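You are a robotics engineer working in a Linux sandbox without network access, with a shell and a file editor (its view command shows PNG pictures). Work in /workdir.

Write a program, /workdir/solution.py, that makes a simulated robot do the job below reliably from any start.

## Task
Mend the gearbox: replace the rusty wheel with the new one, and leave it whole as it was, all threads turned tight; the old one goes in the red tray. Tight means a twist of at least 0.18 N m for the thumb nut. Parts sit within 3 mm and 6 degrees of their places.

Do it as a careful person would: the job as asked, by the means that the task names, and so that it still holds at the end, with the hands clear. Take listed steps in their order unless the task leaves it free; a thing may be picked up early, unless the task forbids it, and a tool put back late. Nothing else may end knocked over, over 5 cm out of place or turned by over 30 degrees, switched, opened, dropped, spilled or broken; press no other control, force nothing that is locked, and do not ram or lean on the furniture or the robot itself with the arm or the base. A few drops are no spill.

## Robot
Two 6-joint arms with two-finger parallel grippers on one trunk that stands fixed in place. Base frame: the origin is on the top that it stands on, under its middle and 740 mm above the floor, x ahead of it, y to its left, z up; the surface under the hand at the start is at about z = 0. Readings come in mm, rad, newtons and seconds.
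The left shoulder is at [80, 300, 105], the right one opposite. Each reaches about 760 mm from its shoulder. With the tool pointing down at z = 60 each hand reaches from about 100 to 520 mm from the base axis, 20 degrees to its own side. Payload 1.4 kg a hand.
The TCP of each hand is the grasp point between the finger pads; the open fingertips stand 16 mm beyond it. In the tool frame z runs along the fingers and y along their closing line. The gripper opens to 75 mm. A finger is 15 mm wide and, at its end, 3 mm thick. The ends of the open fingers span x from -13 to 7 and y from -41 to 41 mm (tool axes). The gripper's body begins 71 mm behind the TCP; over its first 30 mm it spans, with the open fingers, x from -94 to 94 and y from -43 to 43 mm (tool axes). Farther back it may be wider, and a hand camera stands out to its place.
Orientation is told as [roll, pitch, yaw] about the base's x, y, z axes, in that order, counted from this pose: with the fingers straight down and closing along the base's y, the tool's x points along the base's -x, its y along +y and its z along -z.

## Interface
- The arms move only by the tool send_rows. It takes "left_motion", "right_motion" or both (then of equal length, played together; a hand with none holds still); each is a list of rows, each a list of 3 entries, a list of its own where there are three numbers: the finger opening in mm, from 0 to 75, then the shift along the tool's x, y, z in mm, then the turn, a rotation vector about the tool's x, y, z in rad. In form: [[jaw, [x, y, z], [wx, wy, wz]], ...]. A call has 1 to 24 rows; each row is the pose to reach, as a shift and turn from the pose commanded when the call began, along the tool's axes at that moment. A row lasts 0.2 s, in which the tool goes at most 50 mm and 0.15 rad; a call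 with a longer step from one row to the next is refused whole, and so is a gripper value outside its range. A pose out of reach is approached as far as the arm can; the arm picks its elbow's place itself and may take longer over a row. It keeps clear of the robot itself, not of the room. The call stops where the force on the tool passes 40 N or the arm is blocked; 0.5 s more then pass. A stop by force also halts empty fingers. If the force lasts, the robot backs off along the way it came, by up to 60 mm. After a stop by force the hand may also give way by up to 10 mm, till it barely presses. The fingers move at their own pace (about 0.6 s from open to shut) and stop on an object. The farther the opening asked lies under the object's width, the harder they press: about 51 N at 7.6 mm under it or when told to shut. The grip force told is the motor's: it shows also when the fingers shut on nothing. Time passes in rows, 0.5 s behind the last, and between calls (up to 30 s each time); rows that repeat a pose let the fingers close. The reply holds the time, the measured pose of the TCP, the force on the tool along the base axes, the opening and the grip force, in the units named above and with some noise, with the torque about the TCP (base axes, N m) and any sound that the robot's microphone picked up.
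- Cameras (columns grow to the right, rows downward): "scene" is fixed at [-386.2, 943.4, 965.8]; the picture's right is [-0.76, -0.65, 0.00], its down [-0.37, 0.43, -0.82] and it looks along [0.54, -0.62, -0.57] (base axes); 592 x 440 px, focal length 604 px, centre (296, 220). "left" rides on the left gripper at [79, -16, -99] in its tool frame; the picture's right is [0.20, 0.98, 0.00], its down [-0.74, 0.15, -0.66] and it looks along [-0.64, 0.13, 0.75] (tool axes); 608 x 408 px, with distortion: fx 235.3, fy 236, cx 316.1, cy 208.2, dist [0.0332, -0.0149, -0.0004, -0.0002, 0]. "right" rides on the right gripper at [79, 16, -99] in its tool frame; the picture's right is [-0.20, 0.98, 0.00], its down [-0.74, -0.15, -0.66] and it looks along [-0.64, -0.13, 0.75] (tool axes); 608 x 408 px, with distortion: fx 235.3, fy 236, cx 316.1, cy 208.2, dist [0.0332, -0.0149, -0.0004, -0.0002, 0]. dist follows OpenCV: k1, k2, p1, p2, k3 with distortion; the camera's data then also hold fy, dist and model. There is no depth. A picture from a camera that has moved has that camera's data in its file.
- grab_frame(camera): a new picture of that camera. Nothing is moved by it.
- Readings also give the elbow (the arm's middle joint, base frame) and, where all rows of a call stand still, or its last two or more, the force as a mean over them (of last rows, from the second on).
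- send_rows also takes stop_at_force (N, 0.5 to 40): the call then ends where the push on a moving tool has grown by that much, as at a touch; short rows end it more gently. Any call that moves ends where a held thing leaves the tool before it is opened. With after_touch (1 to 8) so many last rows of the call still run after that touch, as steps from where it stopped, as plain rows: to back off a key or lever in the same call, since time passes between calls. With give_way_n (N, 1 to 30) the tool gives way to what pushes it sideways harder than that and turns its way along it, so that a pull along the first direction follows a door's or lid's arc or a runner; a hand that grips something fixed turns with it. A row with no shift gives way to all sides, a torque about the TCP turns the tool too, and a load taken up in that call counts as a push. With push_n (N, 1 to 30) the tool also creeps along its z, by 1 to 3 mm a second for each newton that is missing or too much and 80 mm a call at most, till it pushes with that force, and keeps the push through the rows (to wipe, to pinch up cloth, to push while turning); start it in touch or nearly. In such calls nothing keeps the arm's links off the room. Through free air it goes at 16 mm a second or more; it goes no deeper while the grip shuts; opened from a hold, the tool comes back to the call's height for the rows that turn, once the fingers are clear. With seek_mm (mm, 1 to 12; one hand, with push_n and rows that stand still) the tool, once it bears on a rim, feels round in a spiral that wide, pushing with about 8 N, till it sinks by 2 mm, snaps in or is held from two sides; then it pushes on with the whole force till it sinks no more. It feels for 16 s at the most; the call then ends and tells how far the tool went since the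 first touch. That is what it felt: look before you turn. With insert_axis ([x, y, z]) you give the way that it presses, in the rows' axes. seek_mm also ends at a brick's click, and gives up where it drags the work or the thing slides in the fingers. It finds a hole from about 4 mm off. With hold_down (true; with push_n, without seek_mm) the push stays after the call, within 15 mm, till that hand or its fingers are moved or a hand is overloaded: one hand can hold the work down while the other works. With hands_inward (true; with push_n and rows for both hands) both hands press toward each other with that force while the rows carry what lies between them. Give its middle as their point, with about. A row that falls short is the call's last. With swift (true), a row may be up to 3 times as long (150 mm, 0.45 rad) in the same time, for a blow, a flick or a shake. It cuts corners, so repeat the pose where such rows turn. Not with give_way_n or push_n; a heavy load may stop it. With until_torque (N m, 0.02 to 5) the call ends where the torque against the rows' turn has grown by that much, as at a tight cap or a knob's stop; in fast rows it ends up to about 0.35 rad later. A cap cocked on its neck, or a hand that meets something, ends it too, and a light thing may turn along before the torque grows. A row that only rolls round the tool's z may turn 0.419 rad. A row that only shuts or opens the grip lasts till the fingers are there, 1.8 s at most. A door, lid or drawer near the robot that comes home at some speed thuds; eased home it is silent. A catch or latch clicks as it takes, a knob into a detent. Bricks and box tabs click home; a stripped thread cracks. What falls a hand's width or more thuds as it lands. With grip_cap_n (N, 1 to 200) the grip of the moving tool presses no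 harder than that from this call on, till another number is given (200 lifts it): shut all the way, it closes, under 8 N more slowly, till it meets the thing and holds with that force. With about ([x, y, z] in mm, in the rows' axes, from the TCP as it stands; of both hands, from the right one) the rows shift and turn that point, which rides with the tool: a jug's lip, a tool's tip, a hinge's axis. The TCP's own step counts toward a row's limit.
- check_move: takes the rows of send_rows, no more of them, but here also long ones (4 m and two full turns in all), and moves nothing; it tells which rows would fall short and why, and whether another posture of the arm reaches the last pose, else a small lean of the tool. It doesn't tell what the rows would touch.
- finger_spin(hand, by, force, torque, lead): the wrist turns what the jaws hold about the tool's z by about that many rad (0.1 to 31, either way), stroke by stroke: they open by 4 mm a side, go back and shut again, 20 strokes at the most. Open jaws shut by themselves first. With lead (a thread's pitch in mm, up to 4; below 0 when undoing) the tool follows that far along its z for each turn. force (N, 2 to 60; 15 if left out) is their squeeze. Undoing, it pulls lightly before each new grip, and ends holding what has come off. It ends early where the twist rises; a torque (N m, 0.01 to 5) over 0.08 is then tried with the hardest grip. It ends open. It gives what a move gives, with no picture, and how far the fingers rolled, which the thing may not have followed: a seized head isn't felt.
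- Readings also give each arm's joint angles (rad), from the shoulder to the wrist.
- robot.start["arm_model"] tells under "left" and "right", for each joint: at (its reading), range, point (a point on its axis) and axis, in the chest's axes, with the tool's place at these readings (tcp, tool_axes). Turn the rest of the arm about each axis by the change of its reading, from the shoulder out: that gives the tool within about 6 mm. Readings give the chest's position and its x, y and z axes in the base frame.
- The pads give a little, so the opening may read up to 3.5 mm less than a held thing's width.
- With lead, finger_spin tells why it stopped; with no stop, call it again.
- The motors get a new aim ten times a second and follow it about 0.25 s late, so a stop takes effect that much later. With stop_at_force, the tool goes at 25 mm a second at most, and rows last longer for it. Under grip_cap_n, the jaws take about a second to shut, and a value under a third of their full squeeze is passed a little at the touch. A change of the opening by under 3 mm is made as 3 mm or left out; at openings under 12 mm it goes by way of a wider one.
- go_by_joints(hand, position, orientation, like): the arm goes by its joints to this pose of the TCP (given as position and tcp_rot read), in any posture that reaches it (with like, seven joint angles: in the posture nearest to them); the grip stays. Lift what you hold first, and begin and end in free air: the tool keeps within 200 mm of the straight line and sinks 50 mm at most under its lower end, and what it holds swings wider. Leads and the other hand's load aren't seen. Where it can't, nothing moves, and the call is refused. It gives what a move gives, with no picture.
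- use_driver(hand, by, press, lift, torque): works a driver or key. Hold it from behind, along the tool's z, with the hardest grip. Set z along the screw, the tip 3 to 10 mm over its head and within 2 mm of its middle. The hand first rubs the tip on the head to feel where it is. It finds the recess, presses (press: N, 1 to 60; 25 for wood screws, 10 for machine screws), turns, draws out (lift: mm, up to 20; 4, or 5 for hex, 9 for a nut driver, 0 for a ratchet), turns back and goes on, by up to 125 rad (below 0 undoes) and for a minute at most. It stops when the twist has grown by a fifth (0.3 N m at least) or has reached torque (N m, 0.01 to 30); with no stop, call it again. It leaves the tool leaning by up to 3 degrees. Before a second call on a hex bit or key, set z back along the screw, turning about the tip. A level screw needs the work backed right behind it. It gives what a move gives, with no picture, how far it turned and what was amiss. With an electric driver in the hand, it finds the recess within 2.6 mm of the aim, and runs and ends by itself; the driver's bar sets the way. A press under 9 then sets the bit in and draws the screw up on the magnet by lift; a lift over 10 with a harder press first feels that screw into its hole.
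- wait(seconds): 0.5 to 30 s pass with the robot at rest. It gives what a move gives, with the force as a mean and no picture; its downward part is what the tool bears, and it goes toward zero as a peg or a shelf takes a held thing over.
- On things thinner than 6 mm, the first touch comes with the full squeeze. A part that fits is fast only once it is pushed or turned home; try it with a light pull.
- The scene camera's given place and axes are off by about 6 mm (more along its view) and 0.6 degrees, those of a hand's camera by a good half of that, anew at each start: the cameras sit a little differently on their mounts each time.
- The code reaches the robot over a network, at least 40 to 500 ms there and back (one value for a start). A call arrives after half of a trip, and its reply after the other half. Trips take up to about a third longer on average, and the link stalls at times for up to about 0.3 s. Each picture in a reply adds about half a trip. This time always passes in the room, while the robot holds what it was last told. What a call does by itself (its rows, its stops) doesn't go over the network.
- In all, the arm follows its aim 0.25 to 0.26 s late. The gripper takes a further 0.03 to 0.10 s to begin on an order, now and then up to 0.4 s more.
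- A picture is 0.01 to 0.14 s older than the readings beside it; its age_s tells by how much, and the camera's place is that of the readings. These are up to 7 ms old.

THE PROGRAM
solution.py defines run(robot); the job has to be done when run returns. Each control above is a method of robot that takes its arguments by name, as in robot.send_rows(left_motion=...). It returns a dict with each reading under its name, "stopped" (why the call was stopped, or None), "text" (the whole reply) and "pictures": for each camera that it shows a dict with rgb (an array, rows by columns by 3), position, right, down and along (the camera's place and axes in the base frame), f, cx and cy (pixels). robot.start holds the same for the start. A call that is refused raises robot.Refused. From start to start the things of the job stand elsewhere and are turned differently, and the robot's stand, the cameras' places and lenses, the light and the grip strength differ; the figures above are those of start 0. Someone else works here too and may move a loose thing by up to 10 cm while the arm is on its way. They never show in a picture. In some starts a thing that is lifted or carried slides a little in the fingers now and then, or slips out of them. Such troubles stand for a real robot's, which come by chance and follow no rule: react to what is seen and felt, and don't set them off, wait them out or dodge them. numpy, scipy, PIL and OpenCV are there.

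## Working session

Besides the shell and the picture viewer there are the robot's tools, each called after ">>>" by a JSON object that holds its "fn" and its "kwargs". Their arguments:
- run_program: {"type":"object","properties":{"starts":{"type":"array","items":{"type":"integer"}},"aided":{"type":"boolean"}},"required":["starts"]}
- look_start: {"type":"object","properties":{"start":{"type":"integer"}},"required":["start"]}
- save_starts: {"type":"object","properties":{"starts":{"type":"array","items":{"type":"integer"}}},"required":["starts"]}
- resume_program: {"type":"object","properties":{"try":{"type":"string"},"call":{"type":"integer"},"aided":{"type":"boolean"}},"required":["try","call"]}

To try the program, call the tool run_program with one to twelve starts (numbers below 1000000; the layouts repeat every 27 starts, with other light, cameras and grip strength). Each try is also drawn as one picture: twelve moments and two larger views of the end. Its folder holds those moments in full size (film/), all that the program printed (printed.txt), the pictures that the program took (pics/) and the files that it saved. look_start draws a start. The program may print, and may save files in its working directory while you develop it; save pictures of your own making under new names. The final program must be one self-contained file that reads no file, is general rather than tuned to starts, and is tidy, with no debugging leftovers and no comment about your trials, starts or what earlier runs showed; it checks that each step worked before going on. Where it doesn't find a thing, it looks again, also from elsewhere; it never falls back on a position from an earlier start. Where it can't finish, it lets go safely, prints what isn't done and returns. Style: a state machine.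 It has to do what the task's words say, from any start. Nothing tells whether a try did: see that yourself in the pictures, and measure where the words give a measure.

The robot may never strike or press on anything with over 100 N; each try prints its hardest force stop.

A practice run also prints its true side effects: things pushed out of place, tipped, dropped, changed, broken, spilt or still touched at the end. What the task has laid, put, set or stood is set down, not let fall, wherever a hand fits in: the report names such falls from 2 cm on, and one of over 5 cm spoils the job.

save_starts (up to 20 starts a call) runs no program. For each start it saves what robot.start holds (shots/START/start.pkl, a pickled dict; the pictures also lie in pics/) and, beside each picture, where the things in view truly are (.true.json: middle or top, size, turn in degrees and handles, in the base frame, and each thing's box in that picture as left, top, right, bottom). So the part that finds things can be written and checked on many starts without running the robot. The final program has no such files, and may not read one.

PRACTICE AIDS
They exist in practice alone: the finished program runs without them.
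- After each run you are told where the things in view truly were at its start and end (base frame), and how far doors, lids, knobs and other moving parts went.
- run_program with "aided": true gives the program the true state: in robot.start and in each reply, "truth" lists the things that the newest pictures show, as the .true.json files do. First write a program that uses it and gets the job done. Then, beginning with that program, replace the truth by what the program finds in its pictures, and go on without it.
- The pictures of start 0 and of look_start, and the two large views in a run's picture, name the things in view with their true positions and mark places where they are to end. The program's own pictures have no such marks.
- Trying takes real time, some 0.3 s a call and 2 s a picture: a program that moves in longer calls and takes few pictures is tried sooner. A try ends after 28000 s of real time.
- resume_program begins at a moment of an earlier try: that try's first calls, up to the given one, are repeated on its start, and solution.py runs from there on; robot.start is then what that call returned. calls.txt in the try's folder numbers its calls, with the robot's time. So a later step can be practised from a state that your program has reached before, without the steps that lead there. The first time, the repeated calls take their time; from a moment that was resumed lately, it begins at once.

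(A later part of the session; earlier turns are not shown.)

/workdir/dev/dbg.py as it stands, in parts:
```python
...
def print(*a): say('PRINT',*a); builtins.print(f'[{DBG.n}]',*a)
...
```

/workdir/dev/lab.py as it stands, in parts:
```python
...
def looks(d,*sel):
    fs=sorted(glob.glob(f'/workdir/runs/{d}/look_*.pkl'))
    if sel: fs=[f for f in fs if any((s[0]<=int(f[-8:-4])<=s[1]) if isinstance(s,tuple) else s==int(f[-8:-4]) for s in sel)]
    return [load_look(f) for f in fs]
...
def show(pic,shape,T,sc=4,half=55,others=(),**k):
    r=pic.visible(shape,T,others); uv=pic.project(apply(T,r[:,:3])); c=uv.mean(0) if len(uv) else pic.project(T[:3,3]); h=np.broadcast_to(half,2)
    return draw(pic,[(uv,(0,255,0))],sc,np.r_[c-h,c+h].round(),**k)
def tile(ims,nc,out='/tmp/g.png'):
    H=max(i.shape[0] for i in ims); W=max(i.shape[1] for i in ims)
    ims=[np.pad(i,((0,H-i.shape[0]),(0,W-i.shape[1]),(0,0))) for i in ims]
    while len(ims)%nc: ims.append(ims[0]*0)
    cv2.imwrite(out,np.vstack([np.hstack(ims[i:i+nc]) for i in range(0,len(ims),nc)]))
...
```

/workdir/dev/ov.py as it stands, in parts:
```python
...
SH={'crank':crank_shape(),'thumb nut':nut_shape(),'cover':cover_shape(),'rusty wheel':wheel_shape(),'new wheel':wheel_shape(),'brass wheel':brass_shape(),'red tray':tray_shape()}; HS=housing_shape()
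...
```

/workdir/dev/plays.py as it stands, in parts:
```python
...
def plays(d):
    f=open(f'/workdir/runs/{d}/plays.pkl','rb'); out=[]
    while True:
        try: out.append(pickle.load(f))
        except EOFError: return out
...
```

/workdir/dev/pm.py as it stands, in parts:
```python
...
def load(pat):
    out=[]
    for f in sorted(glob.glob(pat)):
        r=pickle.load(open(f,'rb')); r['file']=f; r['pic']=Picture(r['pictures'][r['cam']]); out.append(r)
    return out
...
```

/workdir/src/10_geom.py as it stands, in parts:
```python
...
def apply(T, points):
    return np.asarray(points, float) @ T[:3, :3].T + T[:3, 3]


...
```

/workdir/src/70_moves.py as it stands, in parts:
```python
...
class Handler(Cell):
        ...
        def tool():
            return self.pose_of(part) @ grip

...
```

>>> {"fn": "run_program", "kwargs": {"starts": [0,1,3,13], "aided": true}}

```text
start 0: the program ran to its end; ended at 1058 s after 535 calls; force stops 0; side effects: none; picture: runs/025_start0/film.png
truly, at the start (base frame, mm): gearbox housing middle [251.0, -32.0, 29.0], turned -91.0 degrees; new wheel middle [442.0, 218.0, 17.0], turned 31.0 degrees; gear cover middle [205.0, -31.0, 53.0], turned -91.0 degrees; thumb nut middle [215.0, 43.0, 55.0], turned -91.0 degrees; thumb nut middle [212.0, -105.0, 55.0], turned -91.0 degrees; crank middle [263.0, -54.0, 76.0], turned -76.0 degrees; rusty wheel middle [214.0, -10.0, 45.0], turned -91.0 degrees; scrap top [333.0, -290.0, 4.0], turned -62.0 degrees; red tray middle [333.0, -290.0, 16.0], turned -62.0 degrees; green parts tray middle [340.0, 260.0, 6.0], turned -90.0 degrees; opener leaflet middle [599.0, 339.0, 133.0], turned -91.0 degrees; yellow t-shirt middle [568.0, -33.0, 38.0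], its own corners (two of the hem, then the upper outer ends) [[653.0, -44.0, 2.0], [563.0, -60.0, 2.0], [550.0, 67.0, 1.0], [625.0, -108.0, 2.0]], the middle of its top edge [479.0, 27.0, 1.0], 17% lying open
truly, at the end (base frame, mm): gearbox housing middle [251.0, -32.0, 29.0], turned -91.0 degrees; brass gear middle [213.0, -53.0, 46.0], turned -76.0 degrees; gear cover middle [289.0, 408.0, 12.0], turned -15.0 degrees; thumb nut middle [299.0, 144.0, 9.0], turned -14.0 degrees; thumb nut middle [343.0, -92.0, 9.0], turned 76.0 degrees; crank middle [236.0, -436.0, 19.0], turned 178.0 degrees; rusty wheel middle [327.0, 8.0, 17.0], turned 112.0 degrees; scrap top [333.0, -290.0, 4.0], turned -62.0 degrees; red tray middle [333.0, -290.0, 16.0], turned -62.0 degrees; green parts tray middle [340.0, 260.0, 6.0], turned -90.0 degrees; opener leaflet middle [599.0, 339.0, 133.0], turned -91.0 degrees
[47] Trouble with 'take off the crank': the crank has slipped out.
[154] Trouble with 'take off the thumb nuts': the thumb nut has slipped out.
[183] Trouble with 'take off the thumb nuts': a thumb nut doesn't turn.
[215] Trouble with 'take off the thumb nuts': the thumb nut has slipped out.
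[346] Trouble with 'take off the cover': the cover has slipped out.
[408] Trouble with 'put the rusty wheel in the red tray': the rusty wheel has slipped out.
[466] Trouble with 'put the rusty wheel in the red tray': the fingers have missed the rusty wheel.
[480] Trouble with 'put the rusty wheel in the red tray': the fingers have missed the rusty wheel.
[502] Trouble with 'put the rusty wheel in the red tray': the fingers have missed the rusty wheel.
[513] Trouble with 'put the rusty wheel in the red tray': the fingers have missed the rusty wheel.
[532] Trouble with 'put the rusty wheel in the red tray': the fingers have missed the rusty wheel.
[535] Not done: put the rusty wheel in the red tray; put in the new wheel; put the cover back; turn the thumb nuts on tight; put the crank back; look the work over.
[535] END 1058.3

start 1: the program ran to its end; ended at 1175 s after 612 calls; force stops 0; side effects: none; picture: runs/025_start1/film.png
truly, at the start (base frame, mm): gearbox housing middle [236.0, 12.0, 29.0], turned -99.0 degrees; new wheel middle [312.0, 289.0, 27.0], turned 37.0 degrees; gear cover middle [191.0, 20.0, 53.0], turned -99.0 degrees; thumb nut middle [211.0, 91.0, 55.0], turned -99.0 degrees; thumb nut middle [188.0, -55.0, 55.0], turned -99.0 degrees; crank middle [245.0, -11.0, 76.0], turned -84.0 degrees; rusty wheel middle [203.0, 39.0, 45.0], turned -99.0 degrees; scrap top [379.0, -348.0, 4.0], turned -66.0 degrees; green parts tray middle [342.0, 300.0, 6.0], turned -70.0 degrees; red tray middle [379.0, -348.0, 16.0], turned -66.0 degrees; opener leaflet middle [581.0, 321.0, 133.0], turned -100.0 degrees; yellow t-shirt middle [568.0, -33.0, 38.0], its own corners (two of the hem, then the upper outer ends) [[653.0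, -44.0, 2.0], [563.0, -60.0, 2.0], [550.0, 67.0, 1.0], [625.0, -108.0, 2.0]], the middle of its top edge [479.0, 27.0, 1.0], 17% lying open; grey parts tray middle [555.0, 413.0, -275.0], turned -90.0 degrees
truly, at the end (base frame, mm): gearbox housing middle [236.0, 12.0, 29.0], turned -99.0 degrees; brass gear middle [196.0, -3.0, 46.0], turned -85.0 degrees; new wheel middle [160.0, 185.0, 17.0], turned 119.0 degrees; gear cover middle [275.0, -219.0, 12.0], turned -167.0 degrees; thumb nut middle [344.0, 77.0, 9.0], turned -39.0 degrees; crank middle [198.0, 411.0, 19.0], turned 163.0 degrees; rusty wheel middle [376.0, -357.0, 21.0], turned 119.0 degrees; scrap top [379.0, -348.0, 4.0], turned -66.0 degrees; green parts tray middle [347.0, 285.0, 6.0], turned -66.0 degrees; red tray middle [379.0, -348.0, 16.0], turned -66.0 degrees; opener leaflet middle [581.0, 321.0, 133.0], turned -100.0 degrees
[46] Trouble with 'take off the crank': the crank has slipped out.
[155] Trouble with 'take off the thumb nuts': the thumb nut has slipped out.
[265] Trouble with 'take off the thumb nuts': the thumb nut has slipped out.
[288] Trouble with 'take off the cover': the cover has slipped out.
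[338] Trouble with 'put the rusty wheel in the red tray': the rusty wheel has slipped out.
[421] Trouble with 'put in the new wheel': the new wheel has slipped out.
[480] Trouble with 'put in the new wheel': the fingers have missed the new wheel.
[498] Trouble with 'put in the new wheel': no hand can take the new wheel as it lies.
[543] Trouble with 'put in the new wheel': the fingers have missed the new wheel.
[556] Trouble with 'put in the new wheel': the fingers have missed the new wheel.
[610] Trouble with 'put in the new wheel': the fingers don't get round the new wheel.
[612] Not done: put in the new wheel; put the cover back; turn the thumb nuts on tight; put the crank back; look the work over.
[612] END 1175.1

start 3: the program ran to its end; ended at 995 s after 383 calls; force stops 0; side effects: none; picture: runs/025_start3/film.png
truly, at the start (base frame, mm): gearbox housing middle [199.0, 5.0, 29.0], turned -93.0 degrees; new wheel middle [231.0, 279.0, 17.0], turned 75.0 degrees; gear cover middle [154.0, 7.0, 53.0], turned -93.0 degrees; thumb nut middle [165.0, 80.0, 55.0], turned -93.0 degrees; thumb nut middle [159.0, -68.0, 55.0], turned -93.0 degrees; crank middle [211.0, -18.0, 76.0], turned -78.0 degrees; rusty wheel middle [163.0, 28.0, 45.0], turned -93.0 degrees; scrap top [386.0, -212.0, 4.0], turned -95.0 degrees; green parts tray middle [366.0, 285.0, 6.0], turned -95.0 degrees; red tray middle [386.0, -212.0, 16.0], turned -95.0 degrees; opener leaflet middle [593.0, 373.0, 133.0], turned -84.0 degrees; yellow t-shirt middle [568.0, -33.0, 38.0], its own corners (two of the hem, then the upper outer ends) [[653.0, -44.0, 2.0], [563.0, -60.0, 2.0], [550.0, 67.0, 1.0], [625.0, -108.0, 2.0]], the middle of its top edge [479.0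, 27.0, 1.0], 17% lying open
truly, at the end (base frame, mm): gearbox housing middle [199.0, 5.0, 29.0], turned -93.0 degrees; brass gear middle [161.0, -15.0, 46.0], turned -77.0 degrees; new wheel middle [231.0, 279.0, 17.0], turned 75.0 degrees; gear cover middle [70.0, 52.0, 18.0], turned -101.0 degrees; thumb nut middle [341.0, 162.0, 9.0], turned 118.0 degrees; thumb nut middle [317.0, 88.0, 9.0], turned -68.0 degrees; crank middle [303.0, -344.0, 19.0], turned -120.0 degrees; rusty wheel middle [163.0, 28.0, 45.0], turned -92.0 degrees; scrap top [386.0, -212.0, 4.0], turned -95.0 degrees; green parts tray middle [366.0, 285.0, 6.0], turned -95.0 degrees; red tray middle [386.0, -212.0, 16.0], turned -95.0 degrees; opener leaflet middle [593.0, 373.0, 133.0], turned -84.0 degrees
[51] Trouble with 'take off the crank': the crank has slipped out.
[163] Trouble with 'take off the thumb nuts': the thumb nut has slipped out.
[269] Trouble with 'take off the thumb nuts': the thumb nut has slipped out.
[324] Trouble with 'take off the cover': the cover has slipped out.
[341] Trouble with 'take off the cover': no hand can take the cover as it lies.
[351] Trouble with 'take off the cover': no hand can take the cover as it lies.
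[361] Trouble with 'take off the cover': no hand can take the cover as it lies.
[371] Trouble with 'take off the cover': no hand can take the cover as it lies.
[381] Trouble with 'take off the cover': no hand can take the cover as it lies.
[383] Not done: take off the cover; put the rusty wheel in the red tray; put in the new wheel; put the cover back; turn the thumb nuts on tight; put the crank back; look the work over.
[383] END 995.2

start 13: the program ran to its end; ended at 729 s after 421 calls; force stops 0; side effects: none; picture: runs/025_start13/film.png
truly, at the start (base frame, mm): gearbox housing middle [304.0, -162.0, 29.0], turned -104.0 degrees; new wheel middle [437.0, 33.0, 17.0], turned 91.0 degrees; gear cover middle [260.0, -151.0, 53.0], turned -104.0 degrees; thumb nut middle [286.0, -81.0, 55.0], turned -104.0 degrees; thumb nut middle [250.0, -225.0, 55.0], turned -104.0 degrees; crank middle [311.0, -186.0, 76.0], turned -89.0 degrees; rusty wheel middle [273.0, -132.0, 45.0], turned -104.0 degrees; scrap top [400.0, -442.0, 4.0], turned -74.0 degrees; red tray middle [400.0, -442.0, 16.0], turned -74.0 degrees; green parts tray middle [397.0, 142.0, 6.0], turned -85.0 degrees; opener leaflet middle [601.0, 212.0, 133.0], turned -88.0 degrees; yellow t-shirt middle [568.0, -133.0, 38.0], its own corners (two of the hem, then the upper outer ends) [[653.0, -144.0, 2.0], [563.0, -160.0, 2.0], [550.0, -33.0, 1.0], [625.0, -208.0, 2.0]], the middle of its top edge [479.0, -73.0, 1.0], 17% lying open; ring nut middle [500.0, 388.0, -268.0], turned -90.0 degrees; glass crate middle [220.0, 313.0, -261.0], turned -90.0 degrees; grey parts tray middle [555.0, 313.0, -275.0], turned -90.0 degrees; pump barrel middle [625.0, 401.0, -236.0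], turned -90.0 degrees
truly, at the end (base frame, mm): gearbox housing middle [304.0, -162.0, 29.0], turned -104.0 degrees; brass gear middle [263.0, -174.0, 46.0], turned -89.0 degrees; new wheel middle [437.0, 33.0, 17.0], turned 91.0 degrees; gear cover middle [260.0, -151.0, 53.0], turned -104.0 degrees; thumb nut middle [210.0, -105.0, 26.0], turned 142.0 degrees; thumb nut middle [250.0, -225.0, 55.0], turned -104.0 degrees; crank middle [205.0, 100.0, 19.0], turned -52.0 degrees; rusty wheel middle [273.0, -132.0, 45.0], turned -104.0 degrees; scrap top [400.0, -442.0, 4.0], turned -74.0 degrees; red tray middle [400.0, -442.0, 16.0], turned -74.0 degrees; green parts tray middle [397.0, 142.0, 6.0], turned -85.0 degrees; yellow t-shirt middle [567.0, -133.0, 38.0], its own corners (two of the hem, then the upper outer ends) [[653.0, -144.0, 2.0], [563.0, -161.0, 2.0], [550.0, -33.0, 1.0], [625.0, -208.0, 2.0]], the middle of its top edge [479.0, -73.0, 1.0], 17% lying open; opener leaflet middle [601.0, 212.0, 133.0], turned -88.0 degrees; glass crate middle [220.0, 313.0, -261.0], turned -90.0 degrees
[46] Trouble with 'take off the crank': the crank has slipped out.
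[71] Trouble with 'take off the crank': the crank doesn't come up.
[198] Trouble with 'take off the thumb nuts': the thumb nut has slipped out.
[259] Trouble with 'take off the thumb nuts': the fingers don't get round the thumb nut.
[299] Trouble with 'take off the thumb nuts': the fingers don't get round the thumb nut.
[339] Trouble with 'take off the thumb nuts': the fingers don't get round the thumb nut.
[380] Trouble with 'take off the thumb nuts': the fingers don't get round the thumb nut.
[420] Trouble with 'take off the thumb nuts': the fingers don't get round the thumb nut.
[421] Not done: take off the thumb nuts; take off the cover; put the rusty wheel in the red tray; put in the new wheel; put the cover back; turn the thumb nuts on tight; put the crank back; look the work over.
[421] END 728.9
```

```bash
cd /workdir && awk -F'[][ ]' '$2>=405 && $2<=503' runs/025_start0/log.txt | grep -v 'find_box\|< travel' | cut -c1-220; echo; awk -F'[][ ]' '$2>=160 && $2<=190' runs/025_start0/log.txt | grep -v 'find_box\|< travel' | cut -c1-220
```

```text
[406 894s]   < draw_up rusty wheel 49 = True r p=[215.9  -7.8  80.4] hd=0.52 tilt=0.01 lead=[0.2 0.4 6.9] F=[0.6, -1.0, -2.3] Mz=0.0 jaw=20.3 under=50.5
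[406 894s]  FORCED SLIP rusty- 3 of 17 [230. -55. 109.]
[408 897s] PRINT Trouble with 'put the rusty wheel in the red tray': the rusty wheel has slipped out.
[409 898s] > retrieve rusty wheel
[416 912s]  < best = (<254.1,-10.3,47.7 y6.4 t79.8v>, 0.47) 
[416 912s]  < is_settled rusty wheel = False <254.1,-10.3,47.7 y6.4 t79.8v> askew 1.75
[416 912s]  > pick rusty wheel
[416 912s]   < rescue_grip rusty wheel = (right, <-6.2,-3.6,26.0 y30.0 t64.2v>) 
[418 924s]   < follow rusty wheel right = True <254.3,-10.0,48.1 y6.8 t84.1v>
[421 929s]   < follow rusty wheel right = True <253.8,-10.3,48.4 y7.2 t84.9v>
[424 932s]   < follow rusty wheel right = True <253.6,-9.8,47.9 y7.1 t84.9v>
[427 934s]   < follow rusty wheel right = True <253.7,-9.2,47.5 y7.2 t85.0v>
[427 934s]   < close_in right rusty wheel <-6.2,-3.6,26.0 y30.0 t64.2v> = False r p=[281.2 -15.6  58.2] hd=-0.11 tilt=0.59 lead=[ -1.7   5.7 -21.9] F=[1.6, -0.6, 3.0] Mz=-0.02 jaw=30.4
[427 934s]   < rescue_grip rusty wheel = (right, <-6.2,-3.6,26.0 y30.0 t64.2v>) 
[429 941s]   < follow rusty wheel right = True <253.3,-8.6,47.6 y6.1 t86.8v>
[431 943s]   < follow rusty wheel right = True <253.5,-5.6,48.1 y6.8 t86.8v>
[435 946s]   < follow rusty wheel right = True <253.0,-6.6,47.9 y6.3 t86.7v>
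[438 949s]   < follow rusty wheel right = True <252.8,-6.3,48.2 y6.7 t86.8v>
[438 949s]   < close_in right rusty wheel <-6.2,-3.6,26.0 y30.0 t64.2v> = False r p=[282.7  -5.3  57.1] hd=-0.13 tilt=0.57 lead=[ -8.9 -13.4  -7.2] F=[4.5, 3.8, 2.7] Mz=-0.08 jaw=30.4
[438 949s]   < rescue_grip rusty wheel = (right, <-6.0,-3.5,26.5 y30.0 t60.2v>) 
[440 953s]   < follow rusty wheel right = True <252.8,-6.3,48.0 y7.1 t86.7v>
[442 955s]   < follow rusty wheel right = True <252.0,-6.3,47.6 y7.5 t86.5v>
[445 957s]   < follow rusty wheel right = True <251.0,-7.7,47.5 y7.2 t86.5v>
[448 960s]   < follow rusty wheel right = True <250.2,-7.7,47.4 y7.4 t86.7v>
[448 960s]   < close_in right rusty wheel <-6.0,-3.5,26.5 y30.0 t60.2v> = False r p=[276.1 -10.8  64.2] hd=-0.11 tilt=0.66 lead=[  0.7  -4.6 -21.5] F=[4.5, 0.5, 7.2] Mz=0.04 jaw=30.4
[448 960s]   < rescue_grip rusty wheel = (right, <-6.0,-3.5,26.5 y30.0 t60.2v>) 
[450 964s]   < follow rusty wheel right = True <250.0,-8.5,47.4 y7.7 t86.8v>
[452 966s]   < follow rusty wheel right = True <249.7,-8.8,47.3 y8.0 t86.8v>
[456 969s]   < follow rusty wheel right = True <249.1,-8.4,47.0 y8.3 t86.7v>
[465 977s]   < follow rusty wheel right = True <248.6,-8.1,46.8 y8.5 t86.7v>
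[465 977s]   < close_in right rusty wheel <-6.0,-3.5,26.5 y30.0 t60.2v> = True r p=[273.7 -13.5  52.2] hd=-0.08 tilt=0.62 lead=[0.9 0.5 1.5] F=[-1.5, -1.6, -0.3] Mz=-0.01 jaw=30.4
[466 978s] PRINT Trouble with 'put the rusty wheel in the red tray': the fingers have missed the rusty wheel.
[467 980s] > retrieve rusty wheel
[467 980s]  < is_settled rusty wheel = False <248.6,-8.1,46.8 y8.5 t86.7v> askew 1.63
[467 980s]  > pick rusty wheel
[467 980s]   < rescue_grip rusty wheel = (right, <-6.0,-3.5,26.5 y30.0 t60.2v>) 
[469 984s]   < follow rusty wheel right = True <249.8,-11.4,45.8 y14.3 t87.6v>
[471 986s]   < follow rusty wheel right = True <250.6,-11.7,45.8 y14.5 t87.6v>
[476 990s]   < follow rusty wheel right = True <249.7,-11.5,45.7 y14.7 t87.8v>
[479 992s]   < follow rusty wheel right = True <249.2,-11.4,45.5 y14.9 t87.8v>
[479 992s]   < close_in right rusty wheel <-6.0,-3.5,26.5 y30.0 t60.2v> = True r p=[276.1 -13.5  51.7] hd=0.04 tilt=0.61 lead=[-0.2 -0.   1.7] F=[-5.8, -4.5, -0.7] Mz=0.02 jaw=30.1
[480 994s] PRINT Trouble with 'put the rusty wheel in the red tray': the fingers have missed the rusty wheel.
[481 995s] > retrieve rusty wheel
[481 995s]  < is_settled rusty wheel = False <249.2,-11.4,45.5 y14.9 t87.8v> askew 1.61
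[481 995s]  > pick rusty wheel
[481 995s]   < rescue_grip rusty wheel = (right, <-6.2,-3.6,26.0 y30.0 t64.2v>) 
[483 999s]   < follow rusty wheel right = True <248.9,-12.1,45.4 y14.2 t89.7v>
[486 1002s]   < follow rusty wheel right = True <249.0,-12.0,45.3 y14.1 t89.7v>
[496 1010s]   < follow rusty wheel right = True <249.0,-11.8,45.2 y14.6 t89.8v>
[501 1014s]   < follow rusty wheel right = True <248.9,-11.6,44.9 y-17.5 t89.9>
[501 1014s]   < close_in right rusty wheel <-6.2,-3.6,26.0 y30.0 t64.2v> = True r p=[275.2 -14.3  52. ] hd=0.04 tilt=0.51 lead=[1.  0.7 0.1] F=[-1.7, -0.7, -1.0] Mz=-0.04 jaw=30.1
[502 1016s] PRINT Trouble with 'put the rusty wheel in the red tray': the fingers have missed the rusty wheel.
[503 1017s] > retrieve rusty wheel
[503 1017s]  < is_settled rusty wheel = False <248.9,-11.6,44.9 y-17.5 t89.9> askew 1.57
[503 1017s]  > pick rusty wheel
[503 1017s]   < rescue_grip rusty wheel = (right, <-6.2,-3.6,26.0 y30.0 t64.2v>) 

[162 368s]  < best = (<217.2,41.1,52.4 y177.4 t3.0>, 0.58) 
[162 368s]  < is_settled thumb nut = True <217.1,42.2,52.4 y177.4 t0.0> askew 0.00
[162 368s] > nuts_off
[162 368s]  > unscrew thumb nut
[162 368s]   < choose_grip thumb nut None (0.00) = (left, <0.0,0.0,19.5 y150.0 t0.0v>) 
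[179 390s]   < close_in left thumb nut <0.0,0.0,19.5 y150.0 t0.0v> = True l p=[218.   42.   72.9] hd=-0.57 tilt=0.01 lead=[ 0.5 -0.5  0.9] F=[0.5, 0.9, -1.0] Mz=-0.01 jaw=43.0
[181 396s]   < twirl [217.15  42.08  71.91] -0.57 -3.12 = True l p=[216.7  40.9  72.7] hd=-3.12 tilt=0.00 lead=[ 0.6  1.1 -0.7] F=[-0.1, -1.4, 0.4] Mz=0.06 jaw=39.9
[182 397s]   < squeeze left thumb nut = None l p=[216.4  40.9  71.7] hd=-3.12 tilt=0.00 lead=[0.8 1.1 0.2] F=[-2.1, -0.3, -0.1] Mz=0.01 jaw=29.0
[182 397s]   < regrip left thumb nut -0.57 -3.12 = None l p=[216.4  40.9  71.7] hd=-3.12 tilt=0.00 lead=[0.8 1.1 0.2] F=[-2.1, -0.3, -0.1] Mz=0.01 jaw=29.0
[183 401s]   !! send_rows: stopped in row 16 (left hand): the held thing left the tool; the commanded pose is now the measured one
[183 401s]   < twirl [217.15  42.08  71.91] -3.12 1.08 0.84 = False l p=[223.4  18.7  72.8] hd=-1.19 tilt=0.10 lead=[0. 0. 0.] F=[0.2, -0.7, 0.5] Mz=-0.01 jaw=0.0
[183 401s] PRINT Trouble with 'take off the thumb nuts': a thumb nut doesn't turn.
[184 403s] > nuts_off
[184 403s]  > unscrew thumb nut
[184 403s]   < choose_grip thumb nut None (0.00) = (left, <0.0,0.0,19.5 y150.0 t0.0v>) 
```

```bash
cd /workdir && sed -n 466,467p runs/025_start0/calls.txt | cut -c1-300; python3 - <<'E'
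import pickle
f=open('/workdir/runs/025_start0/plays.pkl','rb')
while True:
    try: p=pickle.load(f)
    except EOFError: break
    if 464<=p['n']<=467 or 479<=p['n']<=481: print(p['n'],p['jaw'],p['pose'][:3,3].round(1),p['F'],p['where'][-2:])
E
cat > dev/crop.py <<'E'
# crop.py dir partindex scale half ncols numbers : crops round a part's believed place
exec(open('/workdir/dev/ov.py').read().split("if __name__")[0])
sel=[tuple(map(int,a.split('-'))) if '-' in a else int(a) for a in sys.argv[6:]]; ims=[]; k=int(sys.argv[2]); half=int(sys.argv[4])
for p in looks(sys.argv[1],*sel):
    q=p.D['extra']['parts'][k]; S=SH[q['name']]
    T=p.tool@q['held'] if q['hand']==p.D['side'] else q['lying'] if q['lying'] is not None else p.D['extra']['box']@q['mounted']
    tr=[(t['centre'],t['tilt']) for t in p.D.get('truth') or [] if q['name'] in t['name']]
    print(p.n,apply(T,S.middle).round(),round(np.degrees(np.arccos(T[2,2]))),'truth',tr)
    ims.append(show(p,S,T,float(sys.argv[3]),half,rad=9))
tile(ims,int(sys.argv[5]))
E
OMP_NUM_THREADS=1 python3 dev/crop.py 025_start0 4 3 70 3 416-427 465 479
```

```text
466 978.4 s send_rows
467 979.6 s send_rows
464 30.4 [275.  -14.6  52.2] [-1.5, -1.6, -0.3] ['settle', 'glide']
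466 0.0 [273.6 -13.3  52.2] [1.2, 0.6, -0.6] ['squeeze', 'grip']
467 14.0 [273.8 -13.4  52.2] [0.4, 0.7, -1.1] ['unclench', 'grip']
480 0.0 [276.5 -13.6  52.3] [-1.1, -0.1, -0.5] ['squeeze', 'grip']
481 14.0 [276.7 -13.4  51.5] [2.1, 1.1, 0.3] ['unclench', 'grip']
416 [243. -74.  88.] 1 truth [([269.0, -14.0, 43.0], 99)]
418 [265. -12.  45.] 100 truth [([269.0, -14.0, 43.0], 99)]
421 [266. -12.  47.] 96 truth [([269.0, -14.0, 43.0], 99)]
424 [265. -12.  47.] 95 truth [([268.0, -13.0, 43.0], 98)]
427 [265. -12.  47.] 95 truth [([268.0, -13.0, 43.0], 98)]
465 [261. -10.  46.] 93 truth [([327.0, 8.0, 17.0], 123)]
479 [261. -12.  45.] 92 truth [([327.0, 8.0, 17.0], 123)]
```

View /tmp/g.png

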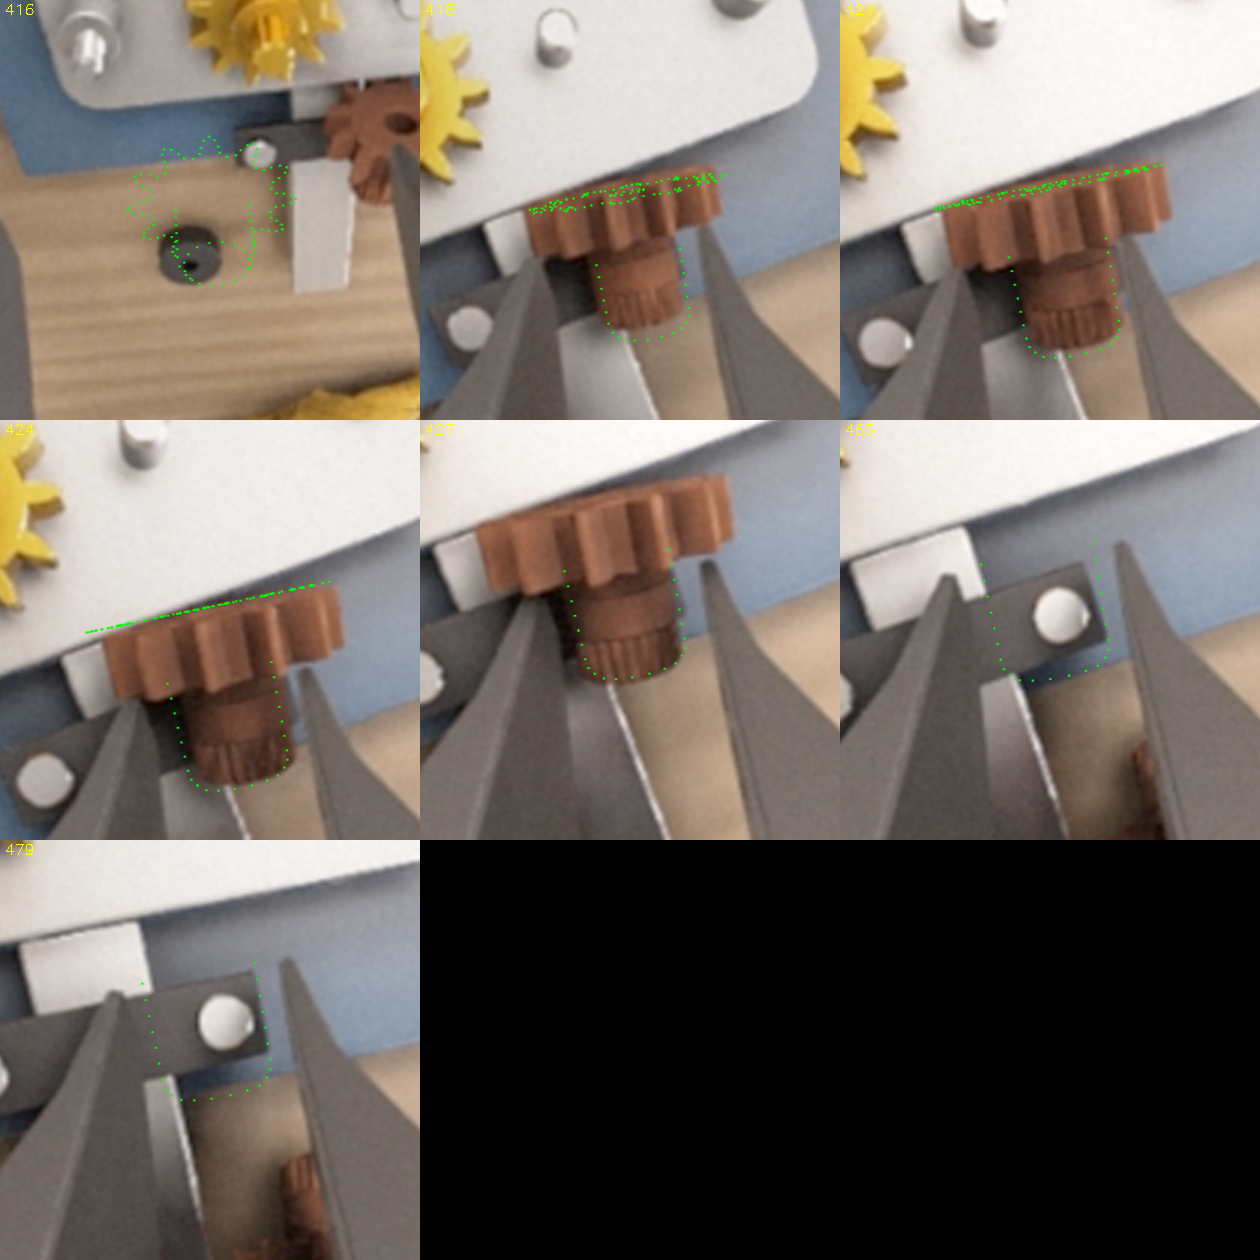

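```bash
cd /workdir && cat > dev/lg.sh <<'E'
#!/bin/sh
awk -F'[][ ]' -v a=$2 -v b=$3 '$2>=a && $2<=b' /workdir/runs/$1/log.txt | grep -v 'find_box\|< travel' | cut -c1-${4:-200}
E
sh dev/lg.sh 025_start0 183 230; echo; sh dev/lg.sh 025_start1 420 500; echo; sh dev/lg.sh 025_start13 196 260;
```

```text
[183 401s]   !! send_rows: stopped in row 16 (left hand): the held thing left the tool; the commanded pose is now the measured one
[183 401s]   < twirl [217.15  42.08  71.91] -3.12 1.08 0.84 = False l p=[223.4  18.7  72.8] hd=-1.19 tilt=0.10 lead=[0. 0. 0.] F=[0.2, -0.7, 0.5] Mz=-0.01 jaw=0.0
[183 401s] PRINT Trouble with 'take off the thumb nuts': a thumb nut doesn't turn.
[184 403s] > nuts_off
[184 403s]  > unscrew thumb nut
[184 403s]   < choose_grip thumb nut None (0.00) = (left, <0.0,0.0,19.5 y150.0 t0.0v>) 
[200 418s]   < close_in left thumb nut <0.0,0.0,19.5 y150.0 t0.0v> = True l p=[218.4  42.4  72.3] hd=-0.57 tilt=0.00 lead=[-2.4  0.6  1.3] F=[1.9, -1.0, -0.3] Mz=0.02 jaw=43.0
[202 424s]   < twirl [217.16  42.01  71.91] -0.57 -3.12 = True l p=[216.6  40.7  71.7] hd=-3.12 tilt=0.00 lead=[0.5 1.3 0.2] F=[1.3, -2.4, -0.3] Mz=0.05 jaw=39.9
[203 425s]   < squeeze left thumb nut = None l p=[217.4  40.7  71.2] hd=-3.13 tilt=0.00 lead=[-0.1  1.3  0.6] F=[0.3, -1.2, -0.2] Mz=0.02 jaw=28.7
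[203 425s]   < regrip left thumb nut -0.57 -3.12 = None l p=[217.4  40.7  71.2] hd=-3.13 tilt=0.00 lead=[-0.1  1.3  0.6] F=[0.3, -1.2, -0.2] Mz=0.02 jaw=28.7
[205 433s]   < twirl [217.16  42.01  71.91] -3.12 1.08 0.84 = True l p=[218.3  41.9  71.9] hd=1.07 tilt=0.00 lead=[-1.   0.2  0.8] F=[-0.1, 0.6, 0.2] Mz=-0.04 jaw=28.3
[208 442s]   < twirl [217.16  42.01  72.75] 1.08 -3.12 = True l p=[217.2  40.9  73.3] hd=-3.12 tilt=0.00 lead=[ 0.1  1.  -0.4] F=[0.7, -4.5, 0.1] Mz=0.03 jaw=40.6
[209 443s]   < squeeze left thumb nut = None l p=[216.8  40.3  73.1] hd=-3.12 tilt=0.00 lead=[ 0.3  1.6 -0.4] F=[-0.4, -0.6, 0.1] Mz=0.02 jaw=28.3
[209 443s]   < regrip left thumb nut 1.08 -3.12 = None l p=[216.8  40.3  73.1] hd=-3.12 tilt=0.00 lead=[ 0.3  1.6 -0.4] F=[-0.4, -0.6, 0.1] Mz=0.02 jaw=28.3
[211 451s]   < twirl [217.16  42.01  72.75] -3.12 1.08 0.84 = True l p=[218.5  42.5  72.6] hd=1.07 tilt=0.00 lead=[-1.3 -0.5  1.2] F=[3.5, -3.5, 0.5] Mz=-0.04 jaw=28.3
[212 453s]   < tug left = 4.15 l p=[216.9  43.3  76.7] hd=1.08 tilt=0.01 lead=[ 0.2 -1.3  4.2] F=[-0.3, 2.1, -3.7] Mz=-0.06 jaw=28.3
[213 454s]   < draw_up thumb nut 64 = True l p=[217.1  43.3  85. ] hd=1.08 tilt=0.01 lead=[ 0.1 -1.3  3.7] F=[-0.8, 1.1, -1.3] Mz=0.0 jaw=28.3 under=66.5
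[213 454s]  > park thumb nut
[213 454s]   < parking_spot thumb nut left <-0.5,-1.0,18.5 y-115.8 t0.1v> left = (1.05, <240.0,165.0,0.0 y30.0 t0.0>) 
[213 454s]   FORCED SLIP nut- 18 of 34 [226. 108.  78.]
[215 460s] PRINT Trouble with 'take off the thumb nuts': the thumb nut has slipped out.
[216 462s] > retrieve thumb nut
[223 474s]  < best = (<219.7,106.5,-1.8 y-38.7 t0.5>, 0.51) 
[223 474s]  < is_settled thumb nut = False <219.7,106.5,-1.8 y-38.7 t0.5> askew 0.01
[223 474s]  > pick thumb nut
[223 474s]   < rescue_grip thumb nut = (left, <0.0,0.0,23.0 y-45.0 t0.0v>) 
[225 484s]   < follow thumb nut left = True <219.6,107.0,-0.8 y-38.6 t0.6>
[228 487s]   < follow thumb nut left = True <219.6,107.3,-0.2 y-38.7 t0.8>

[421 874s] PRINT Trouble with 'put in the new wheel': the new wheel has slipped out.
[422 875s] > retrieve new wheel
[430 889s]  < best = (<213.6,162.0,26.7 y128.3 t58.0v>, 0.57) 
[437 909s]  < best = (<213.6,161.5,26.7 y127.6 t57.8v>, 0.59) 
[437 909s]  < is_settled new wheel = False <213.6,161.5,26.7 y127.6 t57.8v> askew 2.13
[437 909s]  > pick new wheel
[437 909s]   < rescue_grip new wheel = (left, <2.0,-7.6,23.9 y105.0 t80.2v>) 
[439 922s]   < follow new wheel left = True <213.6,161.8,26.7 y128.6 t57.5v>
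[443 927s]   < follow new wheel left = True <212.2,161.9,27.1 y130.6 t57.0v>
[445 928s]   < follow new wheel left = True <212.8,161.7,27.5 y129.7 t56.4v>
[447 930s]   < follow new wheel left = True <213.3,161.9,27.6 y129.0 t55.0v>
[447 930s]   < close_in left new wheel <2.0,-7.6,23.9 y105.0 t80.2v> = False l p=[224.6 175.5  48.1] hd=0.37 tilt=0.83 lead=[ 10.5  -6.  -27. ] F=[0.2, 3.5, 10.5] Mz=0.06 jaw=29.7
[447 930s]   < rescue_grip new wheel = (left, <2.0,-7.6,23.9 y105.0 t80.2v>) 
[449 934s]   < follow new wheel left = True <213.4,162.6,27.5 y132.4 t57.1v>
[451 935s]   < follow new wheel left = True <212.8,163.0,27.0 y132.6 t56.5v>
[453 937s]   < follow new wheel left = True <212.5,162.9,27.2 y132.6 t55.7v>
[455 938s]   < follow new wheel left = True <213.5,163.5,26.8 y134.0 t58.2v>
[455 938s]   < close_in left new wheel <2.0,-7.6,23.9 y105.0 t80.2v> = False l p=[234.8 171.4  42.2] hd=0.39 tilt=0.78 lead=[ -0.3   1.1 -21.8] F=[1.9, -0.4, 12.7] Mz=-0.18 jaw=29.5
[455 938s]   < rescue_grip new wheel = (left, <2.0,-7.6,23.9 y105.0 t80.2v>) 
[457 942s]   < follow new wheel left = True <212.7,163.8,26.6 y134.9 t59.0v>
[460 944s]   < follow new wheel left = True <212.5,163.6,27.2 y136.7 t57.4v>
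[463 947s]   < follow new wheel left = True <211.7,164.5,27.4 y134.5 t60.3v>
[466 949s]   < follow new wheel left = True <211.5,164.1,26.9 y134.5 t63.0v>
[466 949s]   < close_in left new wheel <2.0,-7.6,23.9 y105.0 t80.2v> = False l p=[234.2 174.1  30.2] hd=0.48 tilt=0.69 lead=[ -1.2   3.9 -17.7] F=[0.9, -1.6, 10.2] Mz=-0.14 jaw=29.5
[466 949s]   < rescue_grip new wheel = (left, <2.0,-7.4,24.9 y105.0 t72.2v>) 
[468 953s]   < follow new wheel left = True <211.7,163.9,26.4 y133.2 t64.1v>
[471 956s]   < follow new wheel left = True <211.6,164.2,26.4 y131.7 t65.2v>
[474 958s]   < follow new wheel left = True <211.3,164.1,26.6 y127.6 t73.1v>
[477 960s]   < follow new wheel left = True <212.3,162.2,26.7 y124.9 t79.9v>
[479 962s]   < close_in left new wheel <2.0,-7.4,24.9 y105.0 t72.2v> = True l p=[238.2 167.9  29.1] hd=0.20 tilt=0.52 lead=[-0.5  0.5 -0. ] F=[2.7, -1.3, 0.2] Mz=0.04 jaw=29.5
[480 964s] PRINT Trouble with 'put in the new wheel': the fingers have missed the new wheel.
[481 965s] > retrieve new wheel
[481 965s]  < is_settled new wheel = False <212.3,162.2,26.7 y124.9 t79.9v> askew 1.75
[481 965s]  > pick new wheel
[481 965s]   < rescue_grip new wheel = (left, <1.7,-6.4,27.0 y105.0 t56.1v>) 
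[483 969s]   < follow new wheel left = False <212.2,162.7,26.6 y125.1 t79.9v>
[483 969s]   < close_in left new wheel <1.7,-6.4,27.0 y105.0 t56.1v> = False l p=[237.3 172.6  71.6] hd=0.17 tilt=0.77 lead=[0.6 1.6 0.2] F=[-1.0, 0.3, 0.3] Mz=-0.01 jaw=30.0
[490 982s]   < best = (<193.4,164.2,27.0 y-86.3 t58.2v>, 0.62) 
[490 982s]   < rescue_grip new wheel = (left, <-0.8,10.8,22.0 y-90.0 t80.2v>) 
[492 995s]   < follow new wheel left = True <193.5,164.4,25.8 y-85.8 t57.8v>
[494 999s]   < follow new wheel left = True <193.1,164.4,25.4 y-86.3 t57.3v>
[496 1000s]   < follow new wheel left = True <192.8,163.7,24.6 y-86.4 t57.0v>
[498 1002s]   < follow new wheel left = True <189.6,163.6,25.0 y-87.8 t55.6v>
[498 1002s]   < close_in left new wheel <-0.8,10.8,22.0 y-90.0 t80.2v> = False l p=[210.7 164.3  39.1] hd=-0.11 tilt=0.83 lead=[  6.1  -3.5 -17.2] F=[-0.8, 2.2, 5.1] Mz=0.14 jaw=30.4
[498 1002s] PRINT Trouble with 'put in the new wheel': no hand can take the new wheel as it lies.
[498 1002s] > retrieve new wheel

[196 452s]   < draw_up thumb nut 64 = True r p=[285.7 -99.6  85.8] hd=2.83 tilt=0.01 lead=[-1.2  1.   3.3] F=[-0.1, -0.7, -0.5] Mz=0.01 jaw=28.1 under=65.9
[196 452s]  > park thumb nut
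[196 452s]   < parking_spot thumb nut right <-0.0,1.6,19.9 y-89.7 t0.3v> right = (0.79, <135.0,-105.0,0.0 y-135.0 t0.0>) 
[196 452s]   FORCED SLIP nut- 5 of 10 [175. -78.  79.]
[198 455s] PRINT Trouble with 'take off the thumb nuts': the thumb nut has slipped out.
[199 457s] > retrieve thumb nut
[206 468s]  < best = (<213.4,-110.1,27.1 y103.3 t89.6v>, 0.59) 
[206 468s]  < is_settled thumb nut = False <213.4,-110.1,27.1 y103.3 t89.6v> askew 1.58
[206 468s]  > pick thumb nut
[206 468s]   < rescue_grip thumb nut = (right, <3.2,5.5,16.4 y60.0 t52.1v>) 
[208 478s]   < follow thumb nut right = True <212.9,-110.3,27.0 y103.5 t89.7v>
[210 480s]   < follow thumb nut right = True <213.1,-110.3,26.3 y103.2 t89.6v>
[212 482s]   !! send_rows: right hand out of reach, approached as far as the arm can: row 1 (row 1: the arm would meet the robot's body; short by 3.0 mm and 0.0 rad)
[213 482s]   < follow thumb nut right = True <213.2,-110.4,26.1 y103.2 t89.9v>
[214 483s]   !! send_rows: right hand out of reach, approached as far as the arm can: row 1 (row 1: the arm would meet the robot's body; short by 3.0 mm and 0.0 rad)
[215 484s]   !! send_rows: right hand out of reach, approached as far as the arm can: row 1 (row 1: the arm would meet the robot's body; short by 4.0 mm and 0.0 rad)
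[216 484s]   < follow thumb nut right = True <213.4,-110.5,26.1 y-7.5 t90.0>
[217 485s]   !! send_rows: right hand out of reach, approached as far as the arm can: row 1 (row 1: the arm would meet the robot's body; short by 4.0 mm and 0.0 rad)
[217 485s]   < close_in right thumb nut <3.2,5.5,16.4 y60.0 t52.1v> = False r p=[ 203.5 -122.    35.7] hd=0.86 tilt=0.67 lead=[0. 0. 0.] F=[-0.3, 0.2, 1.0] Mz=-0.05 jaw=37.8
[217 485s]   < rescue_grip thumb nut = (right, <3.2,5.5,16.4 y60.0 t52.1v>) 
[220 490s]   < follow thumb nut right = True <213.6,-110.2,26.9 y-7.0 t89.9>
[222 491s]   < follow thumb nut right = True <213.2,-110.0,27.0 y-7.2 t89.9>
[229 497s]   < follow thumb nut right = True <213.6,-110.4,26.3 y103.0 t89.8v>
[230 497s]   < follow thumb nut right = True <213.8,-110.6,26.2 y102.9 t89.6v>
[230 497s]   < close_in right thumb nut <3.2,5.5,16.4 y60.0 t52.1v> = False r p=[ 202.  -122.    35.1] hd=0.87 tilt=0.67 lead=[  3.3  -0.6 -15.1] F=[-0.7, -0.6, 0.9] Mz=-0.02 jaw=37.8
[230 497s]   < rescue_grip thumb nut = (right, <3.2,5.5,16.4 y60.0 t52.1v>) 
[232 507s]   < follow thumb nut right = True <214.0,-110.3,27.2 y103.3 t89.9v>
[235 509s]   < follow thumb nut right = True <213.7,-110.1,26.9 y103.3 t90.0v>
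[238 511s]   < follow thumb nut right = True <214.1,-110.6,26.1 y103.4 t89.7v>
[241 514s]   < follow thumb nut right = True <214.3,-110.8,26.1 y103.1 t89.5v>
[241 514s]   < close_in right thumb nut <3.2,5.5,16.4 y60.0 t52.1v> = False r p=[ 202.1 -121.6   38.5] hd=0.86 tilt=0.68 lead=[  3.7   0.7 -17.9] F=[-0.5, 1.3, 2.8] Mz=-0.01 jaw=37.8
[241 514s]   < rescue_grip thumb nut = (right, <3.2,5.5,16.4 y60.0 t52.1v>) 
[243 523s]   < follow thumb nut right = True <214.4,-110.3,27.0 y103.5 t89.9v>
[245 524s]   < follow thumb nut right = True <214.1,-110.3,27.1 y104.0 t89.9v>
[248 527s]   < follow thumb nut right = True <212.8,-110.0,27.1 y-7.1 t89.4>
[251 533s]   < follow thumb nut right = True <212.5,-110.0,27.5 y-7.7 t89.4>
[251 533s]   < close_in right thumb nut <3.2,5.5,16.4 y60.0 t52.1v> = False r p=[ 201.  -121.1   38.9] hd=0.86 tilt=0.66 lead=[  4.7  -0.7 -18.4] F=[0.4, 0.5, 2.9] Mz=0.01 jaw=37.8
[251 533s]   < rescue_grip thumb nut = (right, <3.2,5.5,16.4 y60.0 t52.1v>) 
[253 542s]   < follow thumb nut right = True <214.0,-110.3,27.5 y103.8 t89.8v>
[255 543s]   < follow thumb nut right = True <214.0,-110.3,27.5 y104.2 t89.9v>
[257 545s]   < follow thumb nut right = True <214.1,-109.9,26.6 y103.7 t89.9v>
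[259 546s]   < follow thumb nut right = True <214.7,-109.8,25.9 y-7.0 t90.0>
[259 546s]   < close_in right thumb nut <3.2,5.5,16.4 y60.0 t52.1v> = False r p=[ 199.4 -123.3   50.4] hd=0.86 tilt=0.68 lead=[  4.3   1.8 -18. ] F=[-0.5, -0.3, -0.3] Mz=0.01 jaw=37.8
[259 546s] PRINT Trouble with 'take off the thumb nuts': the fingers don't get round the thumb nut.
[259 546s] > retrieve thumb nut
[259 546s]  < is_settled thumb nut = False <214.7,-109.8,25.9 y-7.0 t90.0> askew 1.57
[259 546s]  > pick thumb nut
[259 546s]   < rescue_grip thumb nut = (right, <3.2,5.5,16.4 y60.0 t52.1v>) 
```

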